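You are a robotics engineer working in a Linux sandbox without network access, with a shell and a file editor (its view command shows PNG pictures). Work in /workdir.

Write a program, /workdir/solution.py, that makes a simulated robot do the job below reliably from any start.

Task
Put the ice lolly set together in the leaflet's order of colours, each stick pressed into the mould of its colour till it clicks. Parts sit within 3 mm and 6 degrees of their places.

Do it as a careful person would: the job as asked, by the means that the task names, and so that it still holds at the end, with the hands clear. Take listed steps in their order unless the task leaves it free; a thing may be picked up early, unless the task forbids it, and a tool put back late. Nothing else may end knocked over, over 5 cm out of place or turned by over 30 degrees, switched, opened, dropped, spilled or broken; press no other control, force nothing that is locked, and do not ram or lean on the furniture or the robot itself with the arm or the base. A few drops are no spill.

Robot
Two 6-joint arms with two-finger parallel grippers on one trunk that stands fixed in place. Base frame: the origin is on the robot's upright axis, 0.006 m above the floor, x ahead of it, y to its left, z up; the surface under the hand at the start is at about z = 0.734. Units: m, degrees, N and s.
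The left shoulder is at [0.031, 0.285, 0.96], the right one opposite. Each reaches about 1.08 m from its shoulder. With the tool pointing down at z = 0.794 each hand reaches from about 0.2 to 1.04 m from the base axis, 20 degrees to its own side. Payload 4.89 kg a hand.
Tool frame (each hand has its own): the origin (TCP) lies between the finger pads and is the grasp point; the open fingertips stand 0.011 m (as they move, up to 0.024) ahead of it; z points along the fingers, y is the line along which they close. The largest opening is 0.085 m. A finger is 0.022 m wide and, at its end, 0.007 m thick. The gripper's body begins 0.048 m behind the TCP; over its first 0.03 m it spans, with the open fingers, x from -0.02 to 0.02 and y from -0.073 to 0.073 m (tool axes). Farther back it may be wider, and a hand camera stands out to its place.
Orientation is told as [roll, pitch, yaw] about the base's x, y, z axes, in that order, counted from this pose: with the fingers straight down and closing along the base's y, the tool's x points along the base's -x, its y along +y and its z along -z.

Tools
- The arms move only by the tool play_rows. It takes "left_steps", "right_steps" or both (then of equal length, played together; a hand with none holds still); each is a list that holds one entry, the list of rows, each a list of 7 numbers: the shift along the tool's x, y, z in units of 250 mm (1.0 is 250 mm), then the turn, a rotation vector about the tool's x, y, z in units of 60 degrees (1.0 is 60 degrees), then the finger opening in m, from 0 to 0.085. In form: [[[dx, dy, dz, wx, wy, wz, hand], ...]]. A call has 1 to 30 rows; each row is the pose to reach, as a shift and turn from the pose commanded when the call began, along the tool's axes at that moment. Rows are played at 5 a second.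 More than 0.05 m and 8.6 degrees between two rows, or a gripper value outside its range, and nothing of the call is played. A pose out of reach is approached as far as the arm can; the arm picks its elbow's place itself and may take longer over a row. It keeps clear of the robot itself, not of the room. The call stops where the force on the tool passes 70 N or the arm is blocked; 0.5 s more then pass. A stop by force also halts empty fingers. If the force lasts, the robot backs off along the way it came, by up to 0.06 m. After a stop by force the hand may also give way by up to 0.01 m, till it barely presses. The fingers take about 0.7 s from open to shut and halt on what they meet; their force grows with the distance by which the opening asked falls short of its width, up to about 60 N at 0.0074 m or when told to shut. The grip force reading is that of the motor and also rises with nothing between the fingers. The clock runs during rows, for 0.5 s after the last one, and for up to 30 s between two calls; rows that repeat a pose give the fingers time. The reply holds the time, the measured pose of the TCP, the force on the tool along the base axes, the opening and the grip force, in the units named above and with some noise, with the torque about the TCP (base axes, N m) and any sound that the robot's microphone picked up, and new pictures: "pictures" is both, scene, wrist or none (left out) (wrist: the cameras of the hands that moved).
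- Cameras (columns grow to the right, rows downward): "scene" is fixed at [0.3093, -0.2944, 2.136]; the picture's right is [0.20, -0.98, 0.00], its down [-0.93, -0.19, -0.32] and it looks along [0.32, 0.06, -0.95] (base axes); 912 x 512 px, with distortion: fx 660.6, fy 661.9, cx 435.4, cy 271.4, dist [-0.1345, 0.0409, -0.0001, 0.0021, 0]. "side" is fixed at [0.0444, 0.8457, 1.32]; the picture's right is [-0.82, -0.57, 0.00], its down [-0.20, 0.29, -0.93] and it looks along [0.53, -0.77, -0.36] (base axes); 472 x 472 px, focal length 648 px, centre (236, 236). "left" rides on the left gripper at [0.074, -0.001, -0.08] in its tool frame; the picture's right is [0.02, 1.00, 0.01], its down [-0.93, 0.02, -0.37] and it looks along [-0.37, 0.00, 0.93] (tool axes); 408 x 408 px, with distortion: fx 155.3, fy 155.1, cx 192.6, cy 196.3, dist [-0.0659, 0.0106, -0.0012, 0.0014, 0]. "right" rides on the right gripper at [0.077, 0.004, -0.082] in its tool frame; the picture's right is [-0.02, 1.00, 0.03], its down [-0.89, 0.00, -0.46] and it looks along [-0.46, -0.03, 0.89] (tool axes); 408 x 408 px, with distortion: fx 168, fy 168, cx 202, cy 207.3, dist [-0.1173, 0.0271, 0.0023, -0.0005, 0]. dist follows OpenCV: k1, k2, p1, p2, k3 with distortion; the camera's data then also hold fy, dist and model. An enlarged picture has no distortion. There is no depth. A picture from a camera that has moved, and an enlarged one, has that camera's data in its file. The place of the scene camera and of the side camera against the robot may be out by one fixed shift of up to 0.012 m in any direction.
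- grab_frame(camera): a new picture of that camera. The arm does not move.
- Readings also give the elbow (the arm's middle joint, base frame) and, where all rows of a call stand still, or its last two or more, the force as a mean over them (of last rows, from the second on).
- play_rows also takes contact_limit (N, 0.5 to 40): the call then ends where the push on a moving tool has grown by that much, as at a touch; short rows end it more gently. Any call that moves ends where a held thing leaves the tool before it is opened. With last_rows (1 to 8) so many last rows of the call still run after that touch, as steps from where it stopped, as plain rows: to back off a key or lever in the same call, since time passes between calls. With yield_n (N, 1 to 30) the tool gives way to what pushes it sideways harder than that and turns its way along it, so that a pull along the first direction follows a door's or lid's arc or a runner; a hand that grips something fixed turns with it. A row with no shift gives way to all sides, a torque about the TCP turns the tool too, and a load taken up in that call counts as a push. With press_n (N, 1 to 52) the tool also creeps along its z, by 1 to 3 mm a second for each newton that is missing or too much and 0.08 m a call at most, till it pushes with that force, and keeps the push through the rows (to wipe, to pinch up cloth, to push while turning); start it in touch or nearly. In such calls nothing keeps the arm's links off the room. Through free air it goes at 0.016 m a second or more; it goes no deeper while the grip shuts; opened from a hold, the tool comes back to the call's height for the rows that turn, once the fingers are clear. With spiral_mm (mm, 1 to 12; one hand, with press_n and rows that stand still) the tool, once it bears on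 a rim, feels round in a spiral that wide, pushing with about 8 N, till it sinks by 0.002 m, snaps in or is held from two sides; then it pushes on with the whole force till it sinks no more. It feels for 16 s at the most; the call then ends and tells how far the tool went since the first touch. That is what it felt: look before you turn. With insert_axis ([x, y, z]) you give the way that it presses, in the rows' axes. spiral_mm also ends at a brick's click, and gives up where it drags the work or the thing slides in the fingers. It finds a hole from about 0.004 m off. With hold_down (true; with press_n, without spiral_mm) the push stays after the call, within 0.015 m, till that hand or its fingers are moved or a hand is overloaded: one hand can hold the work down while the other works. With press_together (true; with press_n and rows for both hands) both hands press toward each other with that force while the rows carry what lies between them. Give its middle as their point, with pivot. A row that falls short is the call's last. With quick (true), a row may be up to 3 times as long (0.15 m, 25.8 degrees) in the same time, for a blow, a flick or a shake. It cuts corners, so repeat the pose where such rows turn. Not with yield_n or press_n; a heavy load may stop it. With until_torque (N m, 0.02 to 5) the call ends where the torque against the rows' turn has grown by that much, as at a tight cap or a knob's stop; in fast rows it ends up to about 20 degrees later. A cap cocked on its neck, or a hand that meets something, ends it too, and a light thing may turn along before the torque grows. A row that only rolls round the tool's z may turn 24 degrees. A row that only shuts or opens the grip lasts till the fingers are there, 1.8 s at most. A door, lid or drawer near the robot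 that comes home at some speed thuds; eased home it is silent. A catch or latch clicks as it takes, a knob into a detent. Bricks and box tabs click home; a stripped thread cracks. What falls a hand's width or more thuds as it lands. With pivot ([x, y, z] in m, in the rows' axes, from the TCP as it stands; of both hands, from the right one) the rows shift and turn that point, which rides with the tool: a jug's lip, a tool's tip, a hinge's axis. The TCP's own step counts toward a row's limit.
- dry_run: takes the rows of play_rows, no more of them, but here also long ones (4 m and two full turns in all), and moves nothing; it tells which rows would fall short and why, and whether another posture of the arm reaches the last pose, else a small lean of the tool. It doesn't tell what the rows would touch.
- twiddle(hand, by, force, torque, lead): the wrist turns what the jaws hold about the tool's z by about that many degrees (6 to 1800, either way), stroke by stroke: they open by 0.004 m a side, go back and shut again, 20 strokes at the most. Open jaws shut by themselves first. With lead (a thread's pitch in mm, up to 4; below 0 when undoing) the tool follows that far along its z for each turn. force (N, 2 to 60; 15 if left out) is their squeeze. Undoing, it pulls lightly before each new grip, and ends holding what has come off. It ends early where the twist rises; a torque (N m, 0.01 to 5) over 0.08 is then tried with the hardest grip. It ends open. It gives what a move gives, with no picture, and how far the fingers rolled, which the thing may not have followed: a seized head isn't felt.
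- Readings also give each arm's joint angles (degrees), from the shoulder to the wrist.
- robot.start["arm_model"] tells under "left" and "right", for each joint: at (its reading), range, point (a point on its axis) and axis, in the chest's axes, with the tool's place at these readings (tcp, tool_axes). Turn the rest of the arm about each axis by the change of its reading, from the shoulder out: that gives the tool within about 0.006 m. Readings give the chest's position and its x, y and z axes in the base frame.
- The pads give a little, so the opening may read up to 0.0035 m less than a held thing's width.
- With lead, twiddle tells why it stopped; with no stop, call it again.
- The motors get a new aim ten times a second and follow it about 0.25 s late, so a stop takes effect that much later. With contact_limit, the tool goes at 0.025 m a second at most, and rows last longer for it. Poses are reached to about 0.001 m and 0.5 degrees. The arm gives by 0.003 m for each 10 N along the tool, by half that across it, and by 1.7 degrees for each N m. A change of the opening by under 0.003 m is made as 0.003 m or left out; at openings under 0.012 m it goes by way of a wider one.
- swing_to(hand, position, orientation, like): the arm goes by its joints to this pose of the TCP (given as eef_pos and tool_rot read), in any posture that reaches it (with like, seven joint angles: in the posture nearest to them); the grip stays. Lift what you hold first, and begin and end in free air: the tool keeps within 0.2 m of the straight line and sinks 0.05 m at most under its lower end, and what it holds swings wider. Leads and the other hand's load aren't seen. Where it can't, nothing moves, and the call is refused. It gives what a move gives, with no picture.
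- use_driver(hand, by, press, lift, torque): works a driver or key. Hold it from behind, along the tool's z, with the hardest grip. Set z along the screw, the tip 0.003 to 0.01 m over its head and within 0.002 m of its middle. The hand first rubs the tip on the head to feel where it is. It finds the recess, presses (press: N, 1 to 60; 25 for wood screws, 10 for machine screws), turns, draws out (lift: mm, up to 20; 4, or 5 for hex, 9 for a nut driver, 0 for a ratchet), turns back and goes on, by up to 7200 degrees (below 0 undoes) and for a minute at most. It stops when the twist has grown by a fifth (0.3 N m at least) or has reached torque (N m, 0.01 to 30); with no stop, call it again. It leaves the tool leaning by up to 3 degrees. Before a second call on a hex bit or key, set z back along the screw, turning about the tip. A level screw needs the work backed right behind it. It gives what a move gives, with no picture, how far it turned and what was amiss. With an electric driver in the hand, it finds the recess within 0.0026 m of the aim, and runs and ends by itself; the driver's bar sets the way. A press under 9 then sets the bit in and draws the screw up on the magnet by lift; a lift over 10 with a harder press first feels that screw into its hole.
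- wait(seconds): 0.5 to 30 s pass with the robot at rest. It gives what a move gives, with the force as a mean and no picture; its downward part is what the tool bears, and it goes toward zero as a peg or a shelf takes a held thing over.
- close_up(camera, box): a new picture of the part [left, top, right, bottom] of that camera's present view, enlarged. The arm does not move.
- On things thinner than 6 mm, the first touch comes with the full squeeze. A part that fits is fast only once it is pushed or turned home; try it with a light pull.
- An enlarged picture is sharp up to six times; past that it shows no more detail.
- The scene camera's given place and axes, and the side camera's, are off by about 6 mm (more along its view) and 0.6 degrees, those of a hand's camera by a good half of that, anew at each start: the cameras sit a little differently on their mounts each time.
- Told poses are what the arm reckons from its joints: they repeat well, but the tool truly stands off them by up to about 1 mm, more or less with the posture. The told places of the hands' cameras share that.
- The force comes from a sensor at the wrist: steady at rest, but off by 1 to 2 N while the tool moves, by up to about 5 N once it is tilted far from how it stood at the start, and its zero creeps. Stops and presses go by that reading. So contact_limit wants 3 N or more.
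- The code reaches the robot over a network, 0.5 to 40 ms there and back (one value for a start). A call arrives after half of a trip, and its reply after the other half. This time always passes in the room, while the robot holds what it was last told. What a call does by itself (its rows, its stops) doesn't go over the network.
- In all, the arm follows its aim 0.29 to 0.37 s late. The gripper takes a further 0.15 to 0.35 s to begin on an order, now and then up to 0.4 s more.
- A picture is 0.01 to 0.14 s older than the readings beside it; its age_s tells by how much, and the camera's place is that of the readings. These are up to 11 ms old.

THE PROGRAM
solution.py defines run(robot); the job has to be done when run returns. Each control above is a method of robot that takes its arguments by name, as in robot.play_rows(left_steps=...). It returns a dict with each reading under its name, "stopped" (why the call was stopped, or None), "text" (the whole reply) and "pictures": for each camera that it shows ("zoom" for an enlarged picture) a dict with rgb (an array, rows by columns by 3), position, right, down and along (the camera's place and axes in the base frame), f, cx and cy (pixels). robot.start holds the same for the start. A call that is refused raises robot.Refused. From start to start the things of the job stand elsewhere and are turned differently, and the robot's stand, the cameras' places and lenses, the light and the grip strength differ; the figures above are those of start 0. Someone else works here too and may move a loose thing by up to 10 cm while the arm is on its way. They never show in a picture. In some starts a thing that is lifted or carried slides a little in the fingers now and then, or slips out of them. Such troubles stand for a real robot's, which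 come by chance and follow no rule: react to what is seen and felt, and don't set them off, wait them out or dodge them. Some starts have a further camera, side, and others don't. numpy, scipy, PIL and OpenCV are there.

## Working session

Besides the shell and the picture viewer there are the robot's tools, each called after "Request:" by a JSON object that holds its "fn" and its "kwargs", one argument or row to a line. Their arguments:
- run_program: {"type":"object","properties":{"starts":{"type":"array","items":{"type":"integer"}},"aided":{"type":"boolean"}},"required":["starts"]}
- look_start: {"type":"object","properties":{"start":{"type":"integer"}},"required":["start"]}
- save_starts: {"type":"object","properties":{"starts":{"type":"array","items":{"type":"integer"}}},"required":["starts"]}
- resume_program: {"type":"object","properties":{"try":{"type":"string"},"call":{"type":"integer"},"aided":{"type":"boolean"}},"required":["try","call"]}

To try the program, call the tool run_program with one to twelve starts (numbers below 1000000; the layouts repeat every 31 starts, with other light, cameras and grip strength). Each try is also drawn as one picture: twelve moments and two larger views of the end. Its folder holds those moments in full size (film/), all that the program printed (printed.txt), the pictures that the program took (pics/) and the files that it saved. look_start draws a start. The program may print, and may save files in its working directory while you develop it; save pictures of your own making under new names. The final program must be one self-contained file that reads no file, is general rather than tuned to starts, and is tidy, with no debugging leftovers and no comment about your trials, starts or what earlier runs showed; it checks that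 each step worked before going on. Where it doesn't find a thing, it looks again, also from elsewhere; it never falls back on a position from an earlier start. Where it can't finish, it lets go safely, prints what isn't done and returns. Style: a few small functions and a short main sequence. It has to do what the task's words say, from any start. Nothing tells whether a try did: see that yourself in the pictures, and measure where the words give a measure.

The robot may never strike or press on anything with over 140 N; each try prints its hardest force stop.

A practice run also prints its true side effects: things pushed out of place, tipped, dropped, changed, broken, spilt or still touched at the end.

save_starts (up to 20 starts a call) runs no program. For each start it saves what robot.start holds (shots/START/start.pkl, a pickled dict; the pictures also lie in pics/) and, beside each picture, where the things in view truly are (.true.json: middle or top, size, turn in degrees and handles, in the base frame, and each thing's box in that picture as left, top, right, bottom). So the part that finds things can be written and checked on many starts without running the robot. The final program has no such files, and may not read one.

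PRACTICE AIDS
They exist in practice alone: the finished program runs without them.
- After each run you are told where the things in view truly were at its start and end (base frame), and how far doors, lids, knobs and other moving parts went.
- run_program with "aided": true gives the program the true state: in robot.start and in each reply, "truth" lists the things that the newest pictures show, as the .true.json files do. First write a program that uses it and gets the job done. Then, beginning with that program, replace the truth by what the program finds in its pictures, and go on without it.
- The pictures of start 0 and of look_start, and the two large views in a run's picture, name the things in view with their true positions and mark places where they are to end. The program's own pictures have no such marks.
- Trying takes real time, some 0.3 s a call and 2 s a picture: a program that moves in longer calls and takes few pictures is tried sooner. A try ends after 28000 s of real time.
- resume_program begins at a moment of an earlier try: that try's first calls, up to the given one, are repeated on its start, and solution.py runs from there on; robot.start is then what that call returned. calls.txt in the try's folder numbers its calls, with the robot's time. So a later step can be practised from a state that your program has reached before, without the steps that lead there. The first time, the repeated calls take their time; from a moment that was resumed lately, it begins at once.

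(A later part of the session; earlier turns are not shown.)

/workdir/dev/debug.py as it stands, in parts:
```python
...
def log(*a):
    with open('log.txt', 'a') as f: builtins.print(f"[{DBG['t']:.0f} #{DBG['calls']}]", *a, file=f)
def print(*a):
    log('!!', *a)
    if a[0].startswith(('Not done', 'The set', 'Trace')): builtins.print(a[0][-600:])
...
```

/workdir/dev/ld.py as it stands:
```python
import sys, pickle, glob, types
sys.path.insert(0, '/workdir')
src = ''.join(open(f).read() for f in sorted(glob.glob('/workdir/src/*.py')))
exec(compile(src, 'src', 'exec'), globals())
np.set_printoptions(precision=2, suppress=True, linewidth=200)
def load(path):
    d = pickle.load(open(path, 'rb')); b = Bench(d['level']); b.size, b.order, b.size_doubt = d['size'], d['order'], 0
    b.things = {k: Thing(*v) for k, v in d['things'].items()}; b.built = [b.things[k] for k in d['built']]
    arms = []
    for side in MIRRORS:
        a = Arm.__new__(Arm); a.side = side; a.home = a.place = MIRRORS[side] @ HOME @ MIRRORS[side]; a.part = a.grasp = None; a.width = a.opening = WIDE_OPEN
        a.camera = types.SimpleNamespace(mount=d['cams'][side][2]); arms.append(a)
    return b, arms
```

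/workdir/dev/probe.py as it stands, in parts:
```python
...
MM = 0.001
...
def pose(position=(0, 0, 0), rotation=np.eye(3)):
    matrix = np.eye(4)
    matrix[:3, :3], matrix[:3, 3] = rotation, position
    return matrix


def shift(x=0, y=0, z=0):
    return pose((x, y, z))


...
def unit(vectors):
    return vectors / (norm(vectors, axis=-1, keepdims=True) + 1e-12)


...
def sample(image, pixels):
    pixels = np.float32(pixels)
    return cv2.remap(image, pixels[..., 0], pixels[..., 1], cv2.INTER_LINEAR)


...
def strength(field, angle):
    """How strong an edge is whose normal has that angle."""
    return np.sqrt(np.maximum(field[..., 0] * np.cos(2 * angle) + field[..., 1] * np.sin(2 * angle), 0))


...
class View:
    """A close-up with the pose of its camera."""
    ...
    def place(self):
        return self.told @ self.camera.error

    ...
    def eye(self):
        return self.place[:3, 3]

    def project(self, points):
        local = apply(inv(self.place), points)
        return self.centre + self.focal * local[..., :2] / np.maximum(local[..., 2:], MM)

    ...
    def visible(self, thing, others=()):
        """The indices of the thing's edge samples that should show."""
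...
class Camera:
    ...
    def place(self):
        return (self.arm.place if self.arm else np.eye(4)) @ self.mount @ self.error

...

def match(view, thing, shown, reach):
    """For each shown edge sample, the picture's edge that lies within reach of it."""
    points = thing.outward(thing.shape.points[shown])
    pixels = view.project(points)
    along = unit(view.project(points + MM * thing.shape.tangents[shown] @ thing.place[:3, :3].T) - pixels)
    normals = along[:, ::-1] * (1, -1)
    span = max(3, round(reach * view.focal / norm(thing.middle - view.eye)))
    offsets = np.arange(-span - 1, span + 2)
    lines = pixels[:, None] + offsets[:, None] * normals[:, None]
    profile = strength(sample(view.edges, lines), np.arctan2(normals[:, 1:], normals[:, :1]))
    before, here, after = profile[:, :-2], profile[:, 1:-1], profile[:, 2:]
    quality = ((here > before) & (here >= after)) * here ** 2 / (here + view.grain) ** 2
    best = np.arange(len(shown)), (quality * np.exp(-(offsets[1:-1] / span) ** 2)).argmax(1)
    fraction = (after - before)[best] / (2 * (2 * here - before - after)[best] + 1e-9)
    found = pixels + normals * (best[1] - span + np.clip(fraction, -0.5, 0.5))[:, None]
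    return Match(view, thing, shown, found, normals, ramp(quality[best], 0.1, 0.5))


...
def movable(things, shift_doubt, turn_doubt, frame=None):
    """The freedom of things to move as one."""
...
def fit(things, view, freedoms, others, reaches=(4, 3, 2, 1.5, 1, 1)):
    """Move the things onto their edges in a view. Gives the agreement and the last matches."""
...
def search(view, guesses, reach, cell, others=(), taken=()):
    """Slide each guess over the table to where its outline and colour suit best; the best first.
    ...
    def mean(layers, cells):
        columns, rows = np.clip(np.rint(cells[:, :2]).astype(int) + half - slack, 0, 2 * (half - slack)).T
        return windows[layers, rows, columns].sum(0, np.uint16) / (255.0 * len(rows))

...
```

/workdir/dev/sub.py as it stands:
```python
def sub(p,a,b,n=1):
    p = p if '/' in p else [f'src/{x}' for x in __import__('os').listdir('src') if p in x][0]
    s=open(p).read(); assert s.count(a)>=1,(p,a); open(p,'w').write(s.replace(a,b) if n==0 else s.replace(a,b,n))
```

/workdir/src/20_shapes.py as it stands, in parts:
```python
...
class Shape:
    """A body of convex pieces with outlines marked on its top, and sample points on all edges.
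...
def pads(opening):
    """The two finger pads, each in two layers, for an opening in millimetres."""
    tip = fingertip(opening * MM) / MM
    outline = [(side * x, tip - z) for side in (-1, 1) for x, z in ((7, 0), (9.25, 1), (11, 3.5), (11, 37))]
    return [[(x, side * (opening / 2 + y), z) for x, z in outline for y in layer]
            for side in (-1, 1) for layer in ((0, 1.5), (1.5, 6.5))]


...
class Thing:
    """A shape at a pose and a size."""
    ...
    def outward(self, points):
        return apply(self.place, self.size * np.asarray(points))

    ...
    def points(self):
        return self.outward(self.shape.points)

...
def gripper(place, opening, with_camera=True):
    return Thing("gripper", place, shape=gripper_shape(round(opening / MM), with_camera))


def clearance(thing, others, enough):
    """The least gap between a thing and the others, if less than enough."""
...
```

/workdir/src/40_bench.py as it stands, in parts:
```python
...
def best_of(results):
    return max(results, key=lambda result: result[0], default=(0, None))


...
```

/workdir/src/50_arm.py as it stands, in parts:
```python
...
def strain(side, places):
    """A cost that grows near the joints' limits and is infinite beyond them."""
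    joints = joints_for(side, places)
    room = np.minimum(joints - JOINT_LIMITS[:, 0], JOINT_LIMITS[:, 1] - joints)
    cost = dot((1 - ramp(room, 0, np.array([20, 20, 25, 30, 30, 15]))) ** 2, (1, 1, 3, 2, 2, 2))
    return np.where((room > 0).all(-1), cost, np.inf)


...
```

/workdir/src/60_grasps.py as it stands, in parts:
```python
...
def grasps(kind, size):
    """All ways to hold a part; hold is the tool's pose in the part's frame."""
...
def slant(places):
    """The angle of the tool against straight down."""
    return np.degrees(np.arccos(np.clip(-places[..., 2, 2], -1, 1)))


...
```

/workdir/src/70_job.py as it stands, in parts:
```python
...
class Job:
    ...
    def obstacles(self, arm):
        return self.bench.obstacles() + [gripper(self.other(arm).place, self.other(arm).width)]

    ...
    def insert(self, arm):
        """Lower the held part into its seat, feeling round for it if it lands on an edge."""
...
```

View /workdir/v/a.jpg

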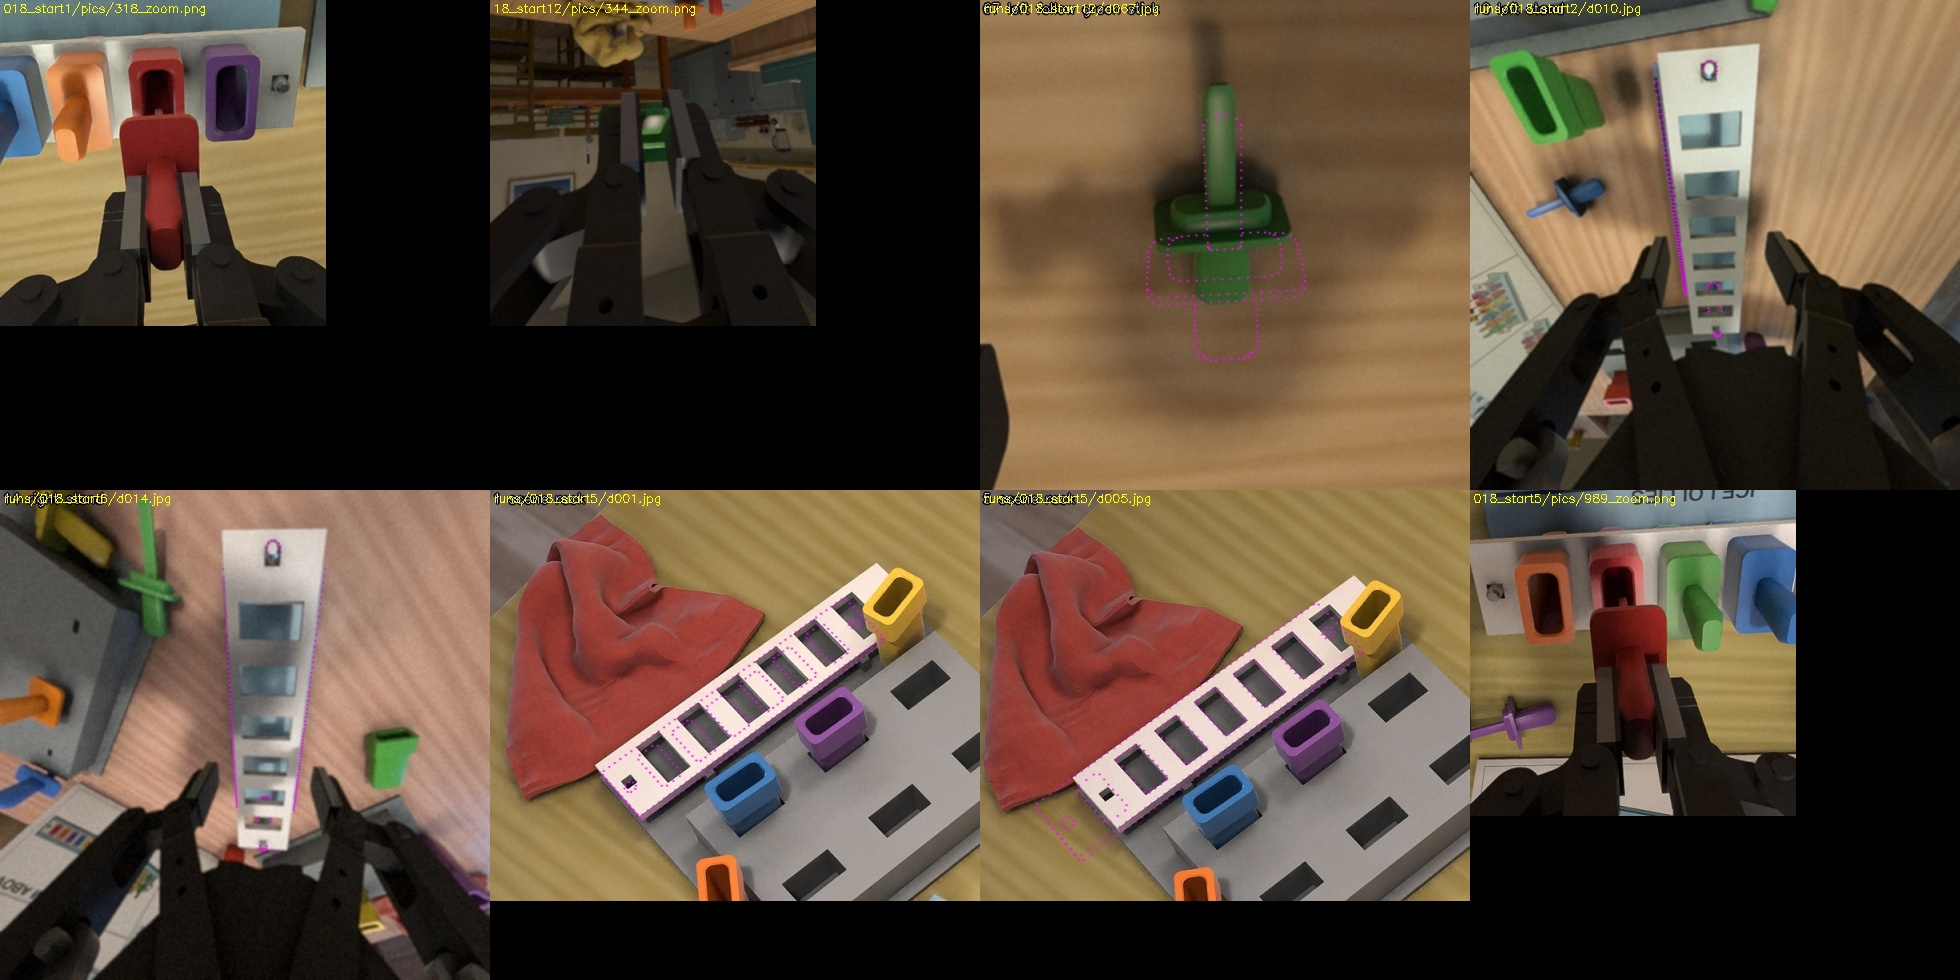

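```bash
cd /workdir && cat > dev/zp <<'E'
#!/usr/bin/env python3
# zp RUN START CALL : path of the close-up of that call
import sys,glob
d,n=f'/workdir/runs/{sys.argv[1]}_start{sys.argv[2]}',int(sys.argv[3])
k=sum(1 for l in open(d+'/calls.txt') if 'close_up' in l and int(l.split()[0])<=n)
print(sorted(glob.glob(d+'/pics/*_zoom.png'),key=lambda p:int(p.split('/')[-1].split('_')[0]))[k-1])
E
chmod +x dev/zp
cat > dev/why.py <<'E'
import sys; sys.path.insert(0,'/workdir/dev')
from ld import *
from collections import Counter
def why(b,arms,name):
    p=b.things[name]; print(name,'at',p.middle,'axis',p.place[:3,2],'x',p.place[:3,0], {str(t):round(1000*float(c),1) for t in b.obstacles(p) if (c:=clearance(p,[t],.05))<.049})
    rows=[]
    for g in grasps(p.kind,b.size):
        pl=p.place@g.hold
        if slant(pl)<80:
            st=min(float(sum(strain(a.side,q) for q in (pl,pl@shift(z=-.07),shift(z=.07)@pl))) for a in arms)
            st1=min(float(strain(a.side,pl)) for a in arms)
            if st1<np.inf:
                cl={str(t):round(1000*float(c),1) for t in b.obstacles() if (c:=clearance(gripper(pl,g.width+.003),[t],.004))<.003}
                rows.append((min(cl.values(),default=3),'top' if g.top else 'low',round(g.width*1000),'z',round(g.hold[2,3]*1000),'lean',round(slant(g.hold)),'slant',round(slant(pl)),'strain',round(st,1),cl))
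    for r in sorted(rows,key=lambda r:-r[0])[:6]: print('  ',*r)
    print('  reachable',len(rows))
if __name__=='__main__':
    b,arms=load(sorted(glob.glob(f'/workdir/runs/{sys.argv[1]}_start{sys.argv[2]}/bench*'))[int(sys.argv[4]) if len(sys.argv)>4 else -1]); why(b,arms,sys.argv[3])
E
export OMP_NUM_THREADS=1; for s in 1 2 5; do python3 dev/why.py 018 $s "purple stick"; done; dev/lg 018 5 115 260 | grep -E "err|surv|!!" | head -14
rm -f v/*.jpg; python3 - <<'E'
import cv2,numpy as np,json
ims=[]
for s,p in ((1,(1.029,-.159,.756)),(2,(1.152,-.271,.763)),(5,(.719,-.262,.771))):
    import glob
    best=None
    for f in sorted(glob.glob(f'runs/018_start{s}/pics/*_zoom.json'))[:170]:
        c=json.load(open(f)); d=np.array(p)-c['position']; off=np.linalg.norm(np.cross(d,c['along']))
        if c['position'][2]>1.5 and c['f']>3000 and (best is None or off<best[0]): best=(off,f)
    ims.append(cv2.imread(best[1][:-4]+'png')[:,156:-156])
cv2.imwrite('v/a.jpg',np.hstack([cv2.resize(i,(600,512)) for i in ims]))
E
```

```text
purple stick at [ 1.03 -0.16  0.76] axis [ 0.08  0.97 -0.24] x [-0.25 -0.21 -0.95] {'leaflet': 29.6, 'stick board': 3.3, 'table': 6.7}
   -9.2 low 4 z 6 lean 170 slant 74 strain 7.7 {'stick board': -6.7, 'purple stick': 1.6, 'table': -9.2}
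   -9.2 low 4 z 6 lean 170 slant 74 strain 8.1 {'stick board': -6.7, 'purple stick': 1.6, 'table': -9.2}
   -10.3 low 4 z 10 lean 170 slant 74 strain 8.4 {'stick board': -6.1, 'purple stick': 1.6, 'table': -10.3}
   -10.3 low 4 z 10 lean 170 slant 74 strain 8.7 {'stick board': -6.1, 'purple stick': 1.6, 'table': -10.3}
   -15.5 low 4 z 7 lean 160 slant 73 strain 3.4 {'stick board': -15.5, 'purple stick': 1.6, 'table': -6.6}
   -15.5 low 4 z 7 lean 160 slant 73 strain 3.4 {'stick board': -15.5, 'purple stick': 1.6, 'table': -6.6}
  reachable 106
purple stick at [ 1.15 -0.27  0.76] axis [-0.34  0.86 -0.37] x [-0.93 -0.37  0.  ] {'table': -0.0}
  reachable 0
purple stick at [ 0.97 -0.17  0.77] axis [-0.16  0.96 -0.24] x [ 0.03 -0.24 -0.97] {'leaflet': 38.6, 'stick board': 8.3, 'table': 6.0}
   -21.8 low 4 z 11 lean 150 slant 77 strain inf {'stick board': -21.8, 'orange stick': -0.8, 'purple stick': 1.6, 'table': -20.6}
   -21.8 low 4 z 8 lean 150 slant 77 strain inf {'stick board': -21.8, 'orange stick': -0.3, 'purple stick': 1.6, 'table': -19.7}
   -21.8 low 4 z 11 lean 150 slant 77 strain inf {'stick board': -21.8, 'purple stick': 1.6, 'table': -20.6}
   -21.8 low 4 z 8 lean 150 slant 77 strain inf {'stick board': -21.8, 'purple stick': 1.6, 'table': -19.7}
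   -23.1 low 4 z 13 lean 140 slant 79 strain 3.0 {'stick board': -23.1, 'orange stick': -8.7, 'purple stick': 1.6, 'table': -22.6}
   -23.1 low 4 z 10 lean 140 slant 79 strain 3.1 {'stick board': -23.1, 'orange stick': -7.1, 'purple stick': 1.6, 'table': -21.9}
  reachable 16
[80 #116] follow scene rack False 0.44 moved [0. 0. 0.] err [-38.6 5.1 -4.1] tilt 0/0 d10
[80 #140] surveyed, missing [] level 0.7447 size 1.0444
[102 #142] follow left rack True 0.95 moved [1.1 0.7 -0.3] err [1.7 -0.1 -4.5] tilt 0/0 d13
[115 #149] held 0.84 slid [-0.1 -0.3 0.5 0.2 -0.2 -0. ] err [-0.6 1.3 -4.4] tilt 0/0 d14
[122 #155] SEATED rack 0.85 [0.3 -0.5 -0.2] err [0.5 1.2 -4. ] tilt 0/0 d17
[125 #157] follow left purple mould True 0.84 moved [-0.9 1.4 1.6] err [0.2 1.3 -3.5] tilt 0/0 d18
[140 #165] held 0.77 slid [0. 0.1 0.9 -0.8 0.2 -0.1] err [0.1 -1.6 -4.4] tilt 1/1 d19
[149 #171] SEATED purple mould 0.82 [0.1 -0.1 0.5] err [0.6 -2. -4. ] tilt 0/0 d22
[152 #173] follow left yellow mould False 0.31 moved [0. 0. 0.] err [-0.7 7.5 -3.6] tilt 0/23 d23
[152 #173] !! yellow mould: the yellow mould is not where it was
[157 #183] follow scene yellow mould False 0.22 moved [0. 0. 0.] err [-0.7 7.5 -3.6] tilt 0/23 d25
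[157 #222] surveyed, missing [] level 0.7447 size 1.0444
[157 #222] !! yellow mould: no hand can get at the yellow mould
[157 #237] follow scene yellow mould False 0.57 moved [0. 0. 0.] err [197.5 -76.5 -22. ] tilt 89/0 d27Traceback (most recent call last):
  File "<stdin>", line 9, in <module>
TypeError: 'NoneType' object is not subscriptable
```

View /workdir/v/a.jpg

```text
The path /workdir/v/a.jpg does not exist. Please provide a valid path.
```

```bash
cd /workdir && cat runs/018_start1/pics/$(ls runs/018_start1/pics | grep zoom.json | head -1); cat > dev/at.py <<'E'
import cv2,numpy as np,json,glob,sys,os
def at(run,s,p):
    best=None
    for f in sorted(glob.glob(f'/workdir/runs/{run}_start{s}/pics/*_zoom.json')):
        c=json.load(open(f)); d=np.array(p)-c['position']; al=c.get('along') or c.get('looks_along'); off=np.linalg.norm(np.cross(d,al))
        if c['position'][2]>1.5 and max(v for k,v in c.items() if k.startswith('f') and np.isscalar(v))>2800 and (best is None or off<best[0]-.01): best=(off,f)
    return cv2.resize(cv2.imread(best[1][:-4]+'png')[:,156:-156],(600,512))
def show(*a):
    cv2.imwrite('/workdir/v/a.jpg',np.hstack([at(*x) for x in a]))
E
python3 -c "
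import sys; sys.path.insert(0,'dev')
from at import *
show(('018',1,(1.029,-.159,.756)),('018',2,(1.152,-.271,.763)),('018',5,(.976,-.166,.765)))"
```

```text
{"position": [0.5954, 0.1609, 1.8362], "right": [-0.1894, -0.9819, 0.0], "down": [-0.9663, 0.1863, -0.1776], "along": [0.1744, -0.0336, -0.9841], "f": 525.5, "cx": 469.5, "cy": 266.3, "age_s": 0.063}Traceback (most recent call last):
  File "<string>", line 4, in <module>
    show(('018',1,(1.029,-.159,.756)),('018',2,(1.152,-.271,.763)),('018',5,(.976,-.166,.765)))
    ~~~~^^^^^^^^^^^^^^^^^^^^^^^^^^^^^^^^^^^^^^^^^^^^^^^^^^^^^^^^^^^^^^^^^^^^^^^^^^^^^^^^^^^^^^^
  File "/workdir/dev/at.py", line 9, in show
    cv2.imwrite('/workdir/v/a.jpg',np.hstack([at(*x) for x in a]))
                                              ~~^^^^
  File "/workdir/dev/at.py", line 7, in at
    return cv2.resize(cv2.imread(best[1][:-4]+'png')[:,156:-156],(600,512))
                                 ~~~~^^^
TypeError: 'NoneType' object is not subscriptable
```

View /workdir/v/a.jpg

```text
The path /workdir/v/a.jpg does not exist. Please provide a valid path.
```

```bash
cd /workdir && for s in 1 2 5; do ls runs/018_start$s/pics | grep -c zoom.png; grep -c close_up runs/018_start$s/calls.txt; done; sed -i "s/c\['position'\]\[2\]>1.5/c['position'][2]>1.25/; s/>2800/>1800/" dev/at.py; python3 -c "
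import sys; sys.path.insert(0,'dev')
from at import *
show(('018',1,(1.029,-.159,.756)),('018',2,(1.152,-.271,.763)),('018',5,(.976,-.166,.765)))"
```

```text
129
129
133
133
759
759
```

View /workdir/v/a.jpg

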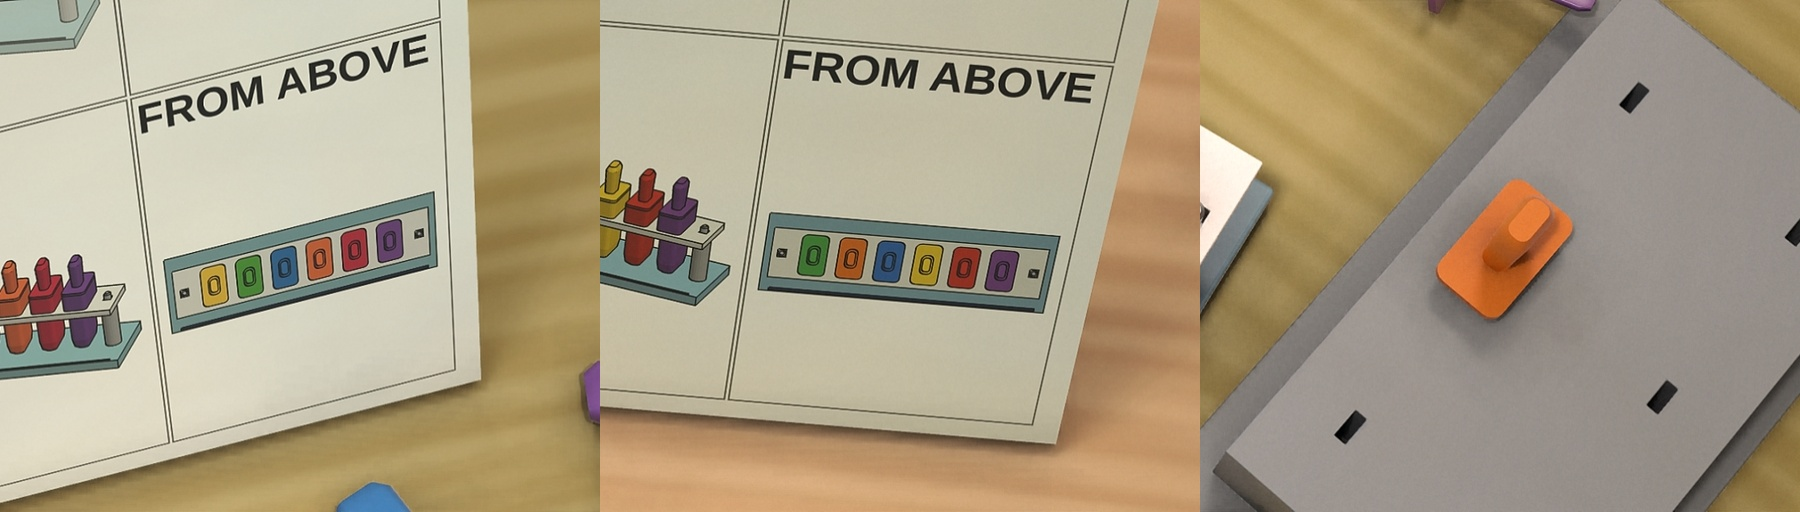

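```bash
cd /workdir && cat > dev/at.py <<'E'
import cv2,numpy as np,json,glob,sys,os
def at(run,s,p,half=.09):
    best=None
    for f in sorted(glob.glob(f'/workdir/runs/{run}_start{s}/pics/*_zoom.json')):
        c=json.load(open(f)); d=np.array(p)-c['position']; z=d@c['along']
        u,v=c['cx']+c['f']*(d@c['right'])/z,c['cy']+c['f']*(d@c['down'])/z
        off=np.hypot(u-456,v-256)*z/c['f']+abs(256*z/c['f']-half)
        if c['position'][2]>1.25 and (best is None or off<best[0]-.01): best=(off,f)
    return cv2.resize(cv2.imread(best[1][:-4]+'png')[:,156:-156],(600,512))
def show(*a):
    cv2.imwrite('/workdir/v/a.jpg',np.hstack([at(*x) for x in a]))
E
python3 -c "
import sys; sys.path.insert(0,'dev')
from at import *
show(('018',1,(1.029,-.159,.756)),('018',2,(1.152,-.271,.763)),('018',5,(.976,-.166,.765)))"
```

```text
(no output)
```

View /workdir/v/a.jpg

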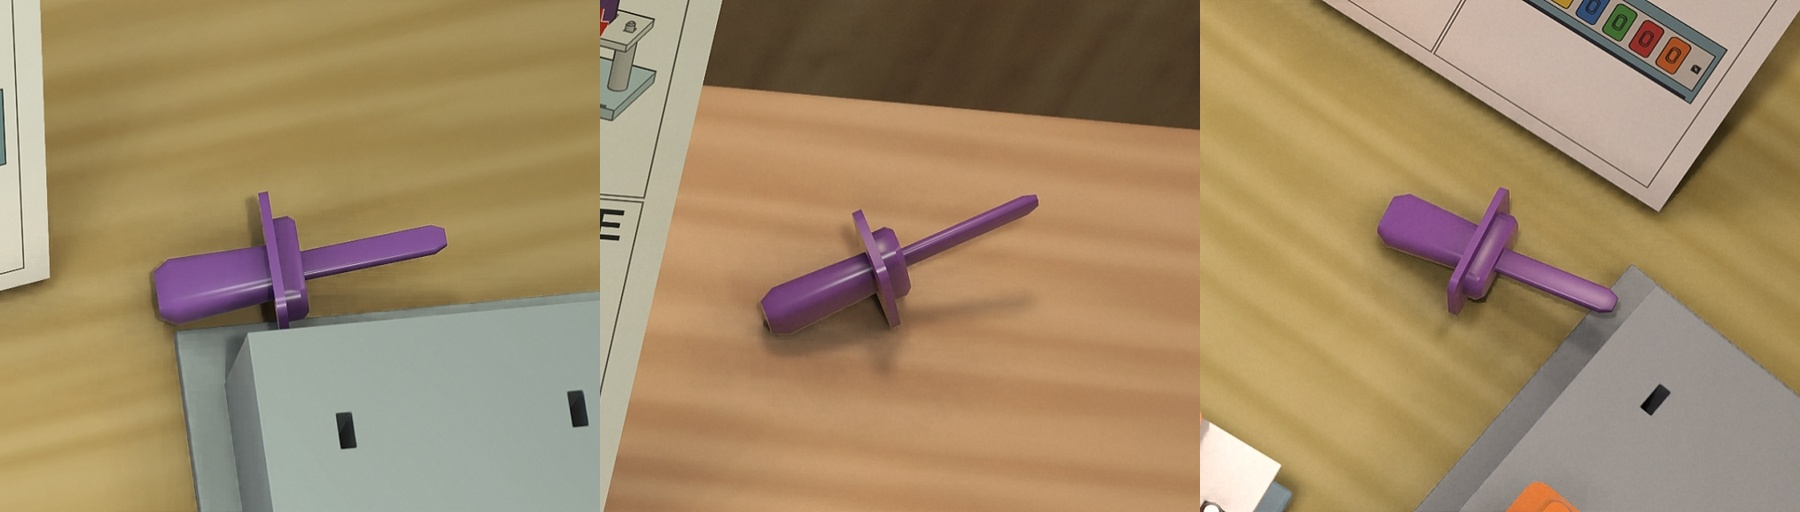

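```bash
cd /workdir && cat > dev/truths.py <<'E'
import json,glob,os,numpy as np
def truth(s):
    out={}
    for f in glob.glob(f'/workdir/shots/{s}/**/*.true.json',recursive=True):
        T=json.load(open(f)); T=T if isinstance(T,list) else T.get('things',T)
        for t in T: out[(t['name'],tuple(t['centre']))]=t
    return list(out.values())
STARTS=sorted(int(x) for x in os.listdir('/workdir/shots'))
E
python3 - <<'E'
import sys; sys.path.insert(0,'dev')
from truths import *
for s in STARTS:
    T=truth(s); o=[]
    for t in T:
        if t['name'] in('lolly stick','lolly mould'):
            c=np.array(t['centre']); d=min(np.linalg.norm(c-(0.06,y,0.96)) for y in(.42,-.42))
            if d>1.0 or (t['name']=='lolly mould' and 3<t['tilt']<80) or (t['name']=='lolly stick' and not(t['tilt']<4 or 102<=t['tilt']<=105 or 73<=t['tilt']<=77 or 110<=t['tilt']<=113)): o.append(f"{t['name'][6]}({c[0]:.2f},{c[1]:.2f}) d{d:.3f} t{t['tilt']}")
    if o: print(s,*o)
E
```

```text
1 s(0.97,-0.05) d1.006 t104 s(1.03,-0.16) d1.024 t104
2 s(1.15,-0.27) d1.120 t112
3 m(1.06,0.22) d1.031 t0
4 s(0.70,-0.21) d0.702 t97
5 s(0.73,-0.35) d0.703 t107 s(0.70,-0.20) d0.701 t107
6 m(0.97,0.02) d1.010 t0 s(0.94,-0.28) d0.903 t4 s(0.89,0.04) d0.936 t95
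7 m(0.98,0.06) d1.000 t0 m(1.04,0.26) d1.007 t0 s(0.76,-0.17) d0.767 t107 s(0.88,-0.38) d0.843 t107 s(0.97,-0.32) d0.936 t101
8 m(1.09,0.25) d1.062 t0 s(0.72,-0.34) d0.699 t93
9 s(0.71,-0.13) d0.740 t109 s(1.06,-0.19) d1.046 t104
10 s(0.70,-0.25) d0.692 t107 s(0.70,-0.33) d0.677 t93
11 s(0.70,-0.24) d0.698 t108
12 m(1.09,0.27) d1.057 t0
13 s(0.69,-0.31) d0.677 t93
15 m(0.95,-0.00) d1.001 t0 m(1.05,0.22) d1.025 t0
16 m(1.09,0.27) d1.062 t0 m(0.99,0.08) d1.004 t0 s(0.72,-0.20) d0.724 t107 s(0.80,-0.38) d0.766 t107 s(0.71,-0.30) d0.692 t100
19 s(0.82,-0.20) d0.813 t107 s(0.85,0.03) d0.898 t54 s(0.92,-0.19) d0.907 t107 s(0.75,-0.12) d0.773 t107
20 m(1.06,0.39) d1.027 t86 s(0.77,-0.06) d0.818 t107
21 s(0.67,-0.23) d0.670 t107 s(0.71,-0.31) d0.693 t106
22 m(1.03,0.60) d1.003 t0 s(0.57,0.04) d0.668 t100
23 m(1.09,0.28) d1.053 t0 s(0.83,-0.13) d0.851 t93 s(0.97,-0.28) d0.948 t108
24 m(1.06,0.22) d1.032 t0
25 s(0.64,-0.35) d0.621 t108 s(0.71,-0.45) d0.680 t106
28 m(1.05,0.28) d1.018 t86 s(1.06,-0.30) d1.024 t104
29 s(0.65,-0.31) d0.637 t107
30 m(1.11,0.28) d1.072 t0 s(0.89,-0.33) d0.860 t107
32 s(0.97,-0.05) d1.005 t104 s(1.03,-0.16) d1.024 t104
33 s(1.03,-0.23) d1.013 t104
34 m(1.06,0.22) d1.031 t0
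35 s(0.70,-0.21) d0.702 t97
36 s(1.00,-0.15) d1.002 t104 s(0.73,-0.35) d0.703 t106 s(0.70,-0.20) d0.702 t107
37 m(0.97,0.02) d1.010 t0 s(0.94,-0.28) d0.903 t4
38 m(0.98,0.06) d1.000 t0 m(1.04,0.26) d1.007 t0 s(0.76,-0.17) d0.768 t107 s(0.88,-0.38) d0.844 t107 s(0.97,-0.32) d0.936 t101
45 s(0.70,-0.20) d0.707 t107 s(0.84,-0.20) d0.840 t78 s(0.70,-0.37) d0.675 t107 s(0.81,-0.40) d0.783 t93
```

```bash
cd /workdir && cat > dev/t_pads.py <<'E'
import sys; sys.path.insert(0,'/workdir/dev')
from ld import *
import json,re,subprocess
def pic(run,s,n):
    f=subprocess.check_output(['/workdir/dev/zp',run,str(s),str(n)]).decode().strip()
    c=json.load(open(f[:-3]+'json')); c['rgb']=cv2.imread(f)[...,::-1].copy(); return c
def over(view,things,k=1.2,others=()):
    im=cv2.resize(np.uint8(view.raw**.6*255),None,fx=k,fy=k,interpolation=cv2.INTER_CUBIC)
    for t,col in zip(things,[(255,0,255),(0,255,0),(0,255,255)]):
        for p in (view.project(t.outward(t.shape.points[view.visible(t,others)]))+.5)*k-.5: cv2.circle(im,(int(p[0]*16),int(p[1]*16)),7,col,-1,cv2.LINE_AA,4)
    return im[...,::-1]
if __name__=='__main__':
  ims=[]
  for s in (5,1,2,3,4,6,7,12):
    d=pickle.load(open(sorted(glob.glob(f'runs/018_start{s}/bench*'))[0],'rb'))
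    n=[int(re.search(r'#(\d+)',l)[1]) for l in open(f'runs/018_start{s}/log.txt') if '] cal [' in l][-1]
    cl=[int(l.split()[0]) for l in open(f'runs/018_start{s}/calls.txt') if 'close_up' in l and int(l.split()[0])<=n]
    for side,k in (('left',cl[-5]),('right',cl[-1])):
        cam=types.SimpleNamespace(error=np.eye(4)); view=View(cam,pic('018',s,k)); err,_,mount=d['cams'][side]
        known=Thing('pads',view.told@inv(mount),shape=Shape(pads(85.2),spacing=1.0))
        trials=[known.at(known.place@shift(y=y,z=z)) for y in (-4*MM,0,4*MM) for z in (-6*MM,0,6*MM)]
        res=[(fit([t],view,[movable([t],5,.5,view.place)],[],(6,4,3,2,1.5,1,.7))[0],t) for t in trials]
        sc,t=best_of(res); cal=known.at(view.told@inv(err)@inv(mount))
        print(s,side,np.array(sorted(r[0] for r in res)[::-1][:5]),(t.middle-known.middle)@known.place[:3,:3]*1000,'cal',(cal.middle-known.middle)@known.place[:3,:3]*1000)
        if s in(5,12): ims.append(over(view,[t],2.2)[250:700])
  cv2.imwrite('v/a.jpg',np.vstack([np.hstack(ims[:2]),np.hstack(ims[2:])]))
E
OMP_NUM_THREADS=1 python3 dev/t_pads.py
```

```text
5 left [0.4  0.33 0.28 0.22 0.22] [-3.06 -3.75 -1.03] cal [-4.88 -6.67 -2.73]
5 right [0.46 0.46 0.43 0.35 0.32] [-1.16  3.78 -2.18] cal [-1.54  4.03 -2.19]
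1 left [0.73 0.73 0.73 0.45 0.45] [1.98 3.2  1.34] cal [2.33 3.18 1.02]
1 right [0.45 0.43 0.41 0.41 0.39] [-2.2  -2.86  4.29] cal [-0.69 -0.34  0.26]
2 left [0.72 0.72 0.4  0.39 0.39] [ 2.11  1.56 -3.3 ] cal [ 2.15  1.89 -3.49]
2 right [0.83 0.83 0.43 0.41 0.41] [ 4.61  1.8  -2.18] cal [ 4.33  1.53 -2.05]
3 left [0.79 0.79 0.42 0.33 0.29] [ 5.01 -4.15 -5.08] cal [ 5.15 -4.08 -4.88]
3 right [0.83 0.83 0.83 0.62 0.51] [0.1  1.73 0.45] cal [0.16 1.73 0.64]
4 left [0.79 0.79 0.44 0.44 0.42] [ 3.46 -0.52 -2.53] cal [ 2.83 -0.68 -2.32]
4 right [0.78 0.78 0.78 0.46 0.39] [-0.44  1.36  3.03] cal [-0.31  1.35  2.99]
6 left [0.77 0.76 0.43 0.39 0.35] [ 3.98 -0.88 -4.59] cal [ 3.72 -1.16 -4.66]
6 right [0.71 0.71 0.41 0.36 0.24] [-0.62 -4.49  3.98] cal [-0.74 -4.38  3.95]
7 left [0.83 0.62 0.52 0.33 0.25] [-1.07 -5.85  0.98] cal [-1.46 -6.25  0.93]
7 right [0.81 0.81 0.81 0.47 0.47] [1.96 3.21 1.68] cal [2.12 2.68 1.76]
12 left [0.7  0.7  0.7  0.7  0.37] [ 0.55  1.92 -3.42] cal [ 0.52  2.43 -2.83]
12 right [0.46 0.46 0.34 0.29 0.23] [ 0.    4.45 -6.81] cal [-3.7   1.83 -3.88]
```

View /workdir/v/a.jpg

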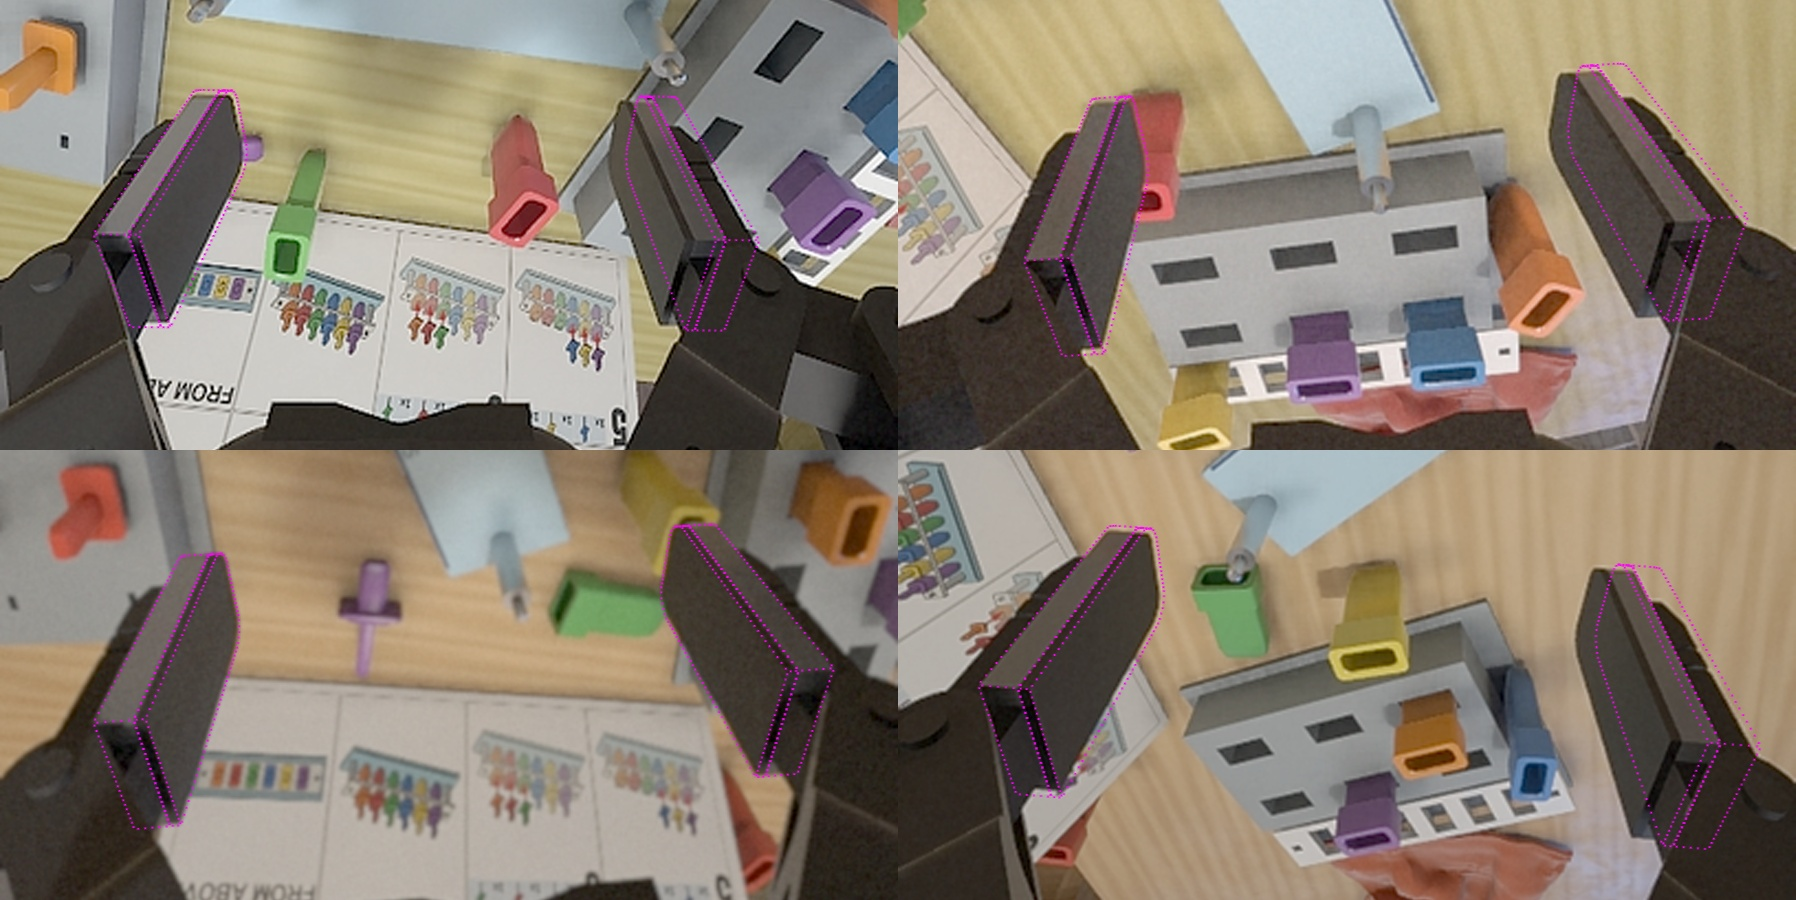

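```bash
cd /workdir && python3 - <<'E'
s=open('dev/t_pads.py').read()
s=s.replace("trials=[known.at(known.place@shift(y=y,z=z)) for y in (-4*MM,0,4*MM) for z in (-6*MM,0,6*MM)]","import time; t0=time.time(); trials=[known.at(pose(view.place[:3,:3]@step*MM)@known.place) for step in itertools.product((-7,-3.5,0,3.5,7),(-5,0,5),(-10,-5,0,5,10))]")
s=s.replace("(6,4,3,2,1.5,1,.7)","(3,2,1.5,1,1,.7)").replace("print(s,side,","print(s,side,round(time.time()-t0,1),")
open('dev/t_pads.py','w').write(s)
E
OMP_NUM_THREADS=1 python3 dev/t_pads.py
```

```text
5 left 0.9 [0.8  0.56 0.45 0.43 0.41] [-6.95 -6.38  2.07] cal [-4.88 -6.67 -2.73]
5 right 0.9 [0.84 0.84 0.45 0.45 0.44] [-5.22  1.74  1.07] cal [-1.54  4.03 -2.19]
1 left 0.9 [0.73 0.73 0.73 0.45 0.44] [1.98 3.2  1.34] cal [2.33 3.18 1.02]
1 right 0.9 [0.8  0.65 0.48 0.48 0.45] [-3.36 -2.13  3.31] cal [-0.69 -0.34  0.26]
2 left 1.1 [0.72 0.72 0.44 0.43 0.41] [ 2.11  1.56 -3.3 ] cal [ 2.15  1.89 -3.49]
2 right 1.0 [0.61 0.61 0.58 0.48 0.46] [ 4.59  1.88 -0.34] cal [ 4.33  1.53 -2.05]
3 left 0.9 [0.79 0.59 0.54 0.47 0.46] [ 5.01 -4.15 -5.08] cal [ 5.15 -4.08 -4.88]
3 right 0.9 [0.83 0.83 0.45 0.45 0.44] [0.1  1.73 0.45] cal [0.16 1.73 0.64]
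4 left 0.9 [0.79 0.79 0.79 0.53 0.5 ] [ 3.46 -0.52 -2.52] cal [ 2.83 -0.68 -2.32]
4 right 0.9 [0.78 0.78 0.78 0.53 0.45] [-0.44  1.36  3.02] cal [-0.31  1.35  2.99]
6 left 0.9 [0.77 0.77 0.54 0.48 0.43] [ 3.99 -0.89 -4.59] cal [ 3.72 -1.16 -4.66]
6 right 0.8 [0.71 0.54 0.51 0.5  0.44] [-0.62 -4.49  3.98] cal [-0.74 -4.38  3.95]
7 left 0.9 [0.83 0.62 0.59 0.48 0.48] [-1.07 -5.85  0.98] cal [-1.46 -6.25  0.93]
7 right 0.9 [0.81 0.81 0.81 0.6  0.47] [1.97 3.22 1.69] cal [2.12 2.68 1.76]
12 left 0.9 [0.69 0.55 0.52 0.44 0.41] [ 0.58  1.93 -3.42] cal [ 0.52  2.43 -2.83]
12 right 0.9 [0.86 0.86 0.56 0.46 0.45] [-3.62  1.83 -3.95] cal [-3.7   1.83 -3.88]
```

```bash
cd /workdir && python3 - <<'E'
import sys; sys.path.insert(0,'dev')
from sub import sub
sub('30_','''def match(view, thing, shown, reach):
    """For each shown edge sample, the picture's edge that lies within reach of it."""
    points = thing.outward(thing.shape.points[shown])
    pixels = view.project(points)
    along = unit(view.project(points + MM * thing.shape.tangents[shown] @ thing.place[:3, :3].T) - pixels)
    normals = along[:, ::-1] * (1, -1)
''','''def projected(view, thing, shown):
    """The shown edge samples as points, as pixels and with their normals in the picture."""
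    points = thing.outward(thing.shape.points[shown])
    pixels = view.project(points)
    along = unit(view.project(points + MM * thing.shape.tangents[shown] @ thing.place[:3, :3].T) - pixels)
    return points, pixels, along[:, ::-1] * (1, -1)


def scan(view, thing, reach, others=()):
    """The thing at the few shifts within a reach that put it best on the picture's edges."""
    shown = view.visible(thing, others)
    if len(shown) < 20:
        return []
    points, _, normals = projected(view, thing, shown[::len(shown) // 150 + 1])
    shifts = reach * np.array(list(itertools.product(np.linspace(-1, 1, 21), repeat=3))) @ view.place[:3, :3].T
    field = cv2.GaussianBlur(view.edges, (0, 0), 0.03 * reach * view.focal / norm(thing.middle - view.eye))
    edges = strength(sample(field, view.project(points + shifts[:, None])), np.arctan2(*normals.T[::-1]))
    scores = (edges / (edges + 2 * view.grain)).mean(1)
    return [thing.at(pose(step) @ thing.place) for step in shifts[np.argsort(-scores)[:5]]]


def match(view, thing, shown, reach):
    """For each shown edge sample, the picture's edge that lies within reach of it."""
    _, pixels, normals = projected(view, thing, shown)
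''')
s=open('dev/t_pads.py').read()
i=s.index('trials=[known'); j=s.index('\n',i)
s=s[:i]+'trials=scan(view,known,0.012)'+s[j:]
s=s.replace("(3,2,1.5,1,1,.7)","(1.5,1,1,.7,.7)")
open('dev/t_pads.py','w').write(s)
E
OMP_NUM_THREADS=1 python3 dev/t_pads.py
```

```text
5 left 0.2 [0.8  0.8  0.8  0.8  0.58] [-6.96 -6.38  2.07] cal [-4.88 -6.67 -2.73]
5 right 0.1 [0.84 0.84 0.84 0.84 0.62] [-5.22  1.74  1.07] cal [-1.54  4.03 -2.19]
1 left 0.1 [0.73 0.73 0.73 0.73 0.73] [1.98 3.19 1.34] cal [2.33 3.18 1.02]
1 right 0.1 [0.8  0.8  0.8  0.8  0.62] [-3.36 -2.12  3.32] cal [-0.69 -0.34  0.26]
2 left 0.1 [0.72 0.72 0.72 0.72 0.56] [ 2.1   1.57 -3.3 ] cal [ 2.15  1.89 -3.49]
2 right 0.1 [0.83 0.83 0.83 0.83 0.61] [ 4.61  1.8  -2.18] cal [ 4.33  1.53 -2.05]
3 left 0.1 [0.79 0.79 0.79 0.79 0.79] [ 5.01 -4.15 -5.08] cal [ 5.15 -4.08 -4.88]
3 right 0.1 [0.83 0.83 0.83 0.83 0.83] [0.1  1.73 0.44] cal [0.16 1.73 0.64]
4 left 0.1 [0.79 0.79 0.79 0.79 0.58] [ 3.46 -0.52 -2.52] cal [ 2.83 -0.68 -2.32]
4 right 0.1 [0.78 0.78 0.78 0.58 0.58] [-0.44  1.37  3.02] cal [-0.31  1.35  2.99]
6 left 0.1 [0.77 0.76 0.76 0.76 0.54] [ 3.98 -0.89 -4.6 ] cal [ 3.72 -1.16 -4.66]
6 right 0.1 [0.71 0.71 0.71 0.71 0.63] [-0.63 -4.49  3.98] cal [-0.74 -4.38  3.95]
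7 left 0.1 [0.83 0.83 0.83 0.83 0.83] [-1.07 -5.85  0.98] cal [-1.46 -6.25  0.93]
7 right 0.1 [0.81 0.81 0.81 0.81 0.81] [1.96 3.22 1.69] cal [2.12 2.68 1.76]
12 left 0.1 [0.7  0.7  0.7  0.7  0.57] [ 0.54  1.91 -3.41] cal [ 0.52  2.43 -2.83]
12 right 0.1 [0.86 0.86 0.86 0.86 0.62] [-3.62  1.84 -3.95] cal [-3.7   1.83 -3.88]
```

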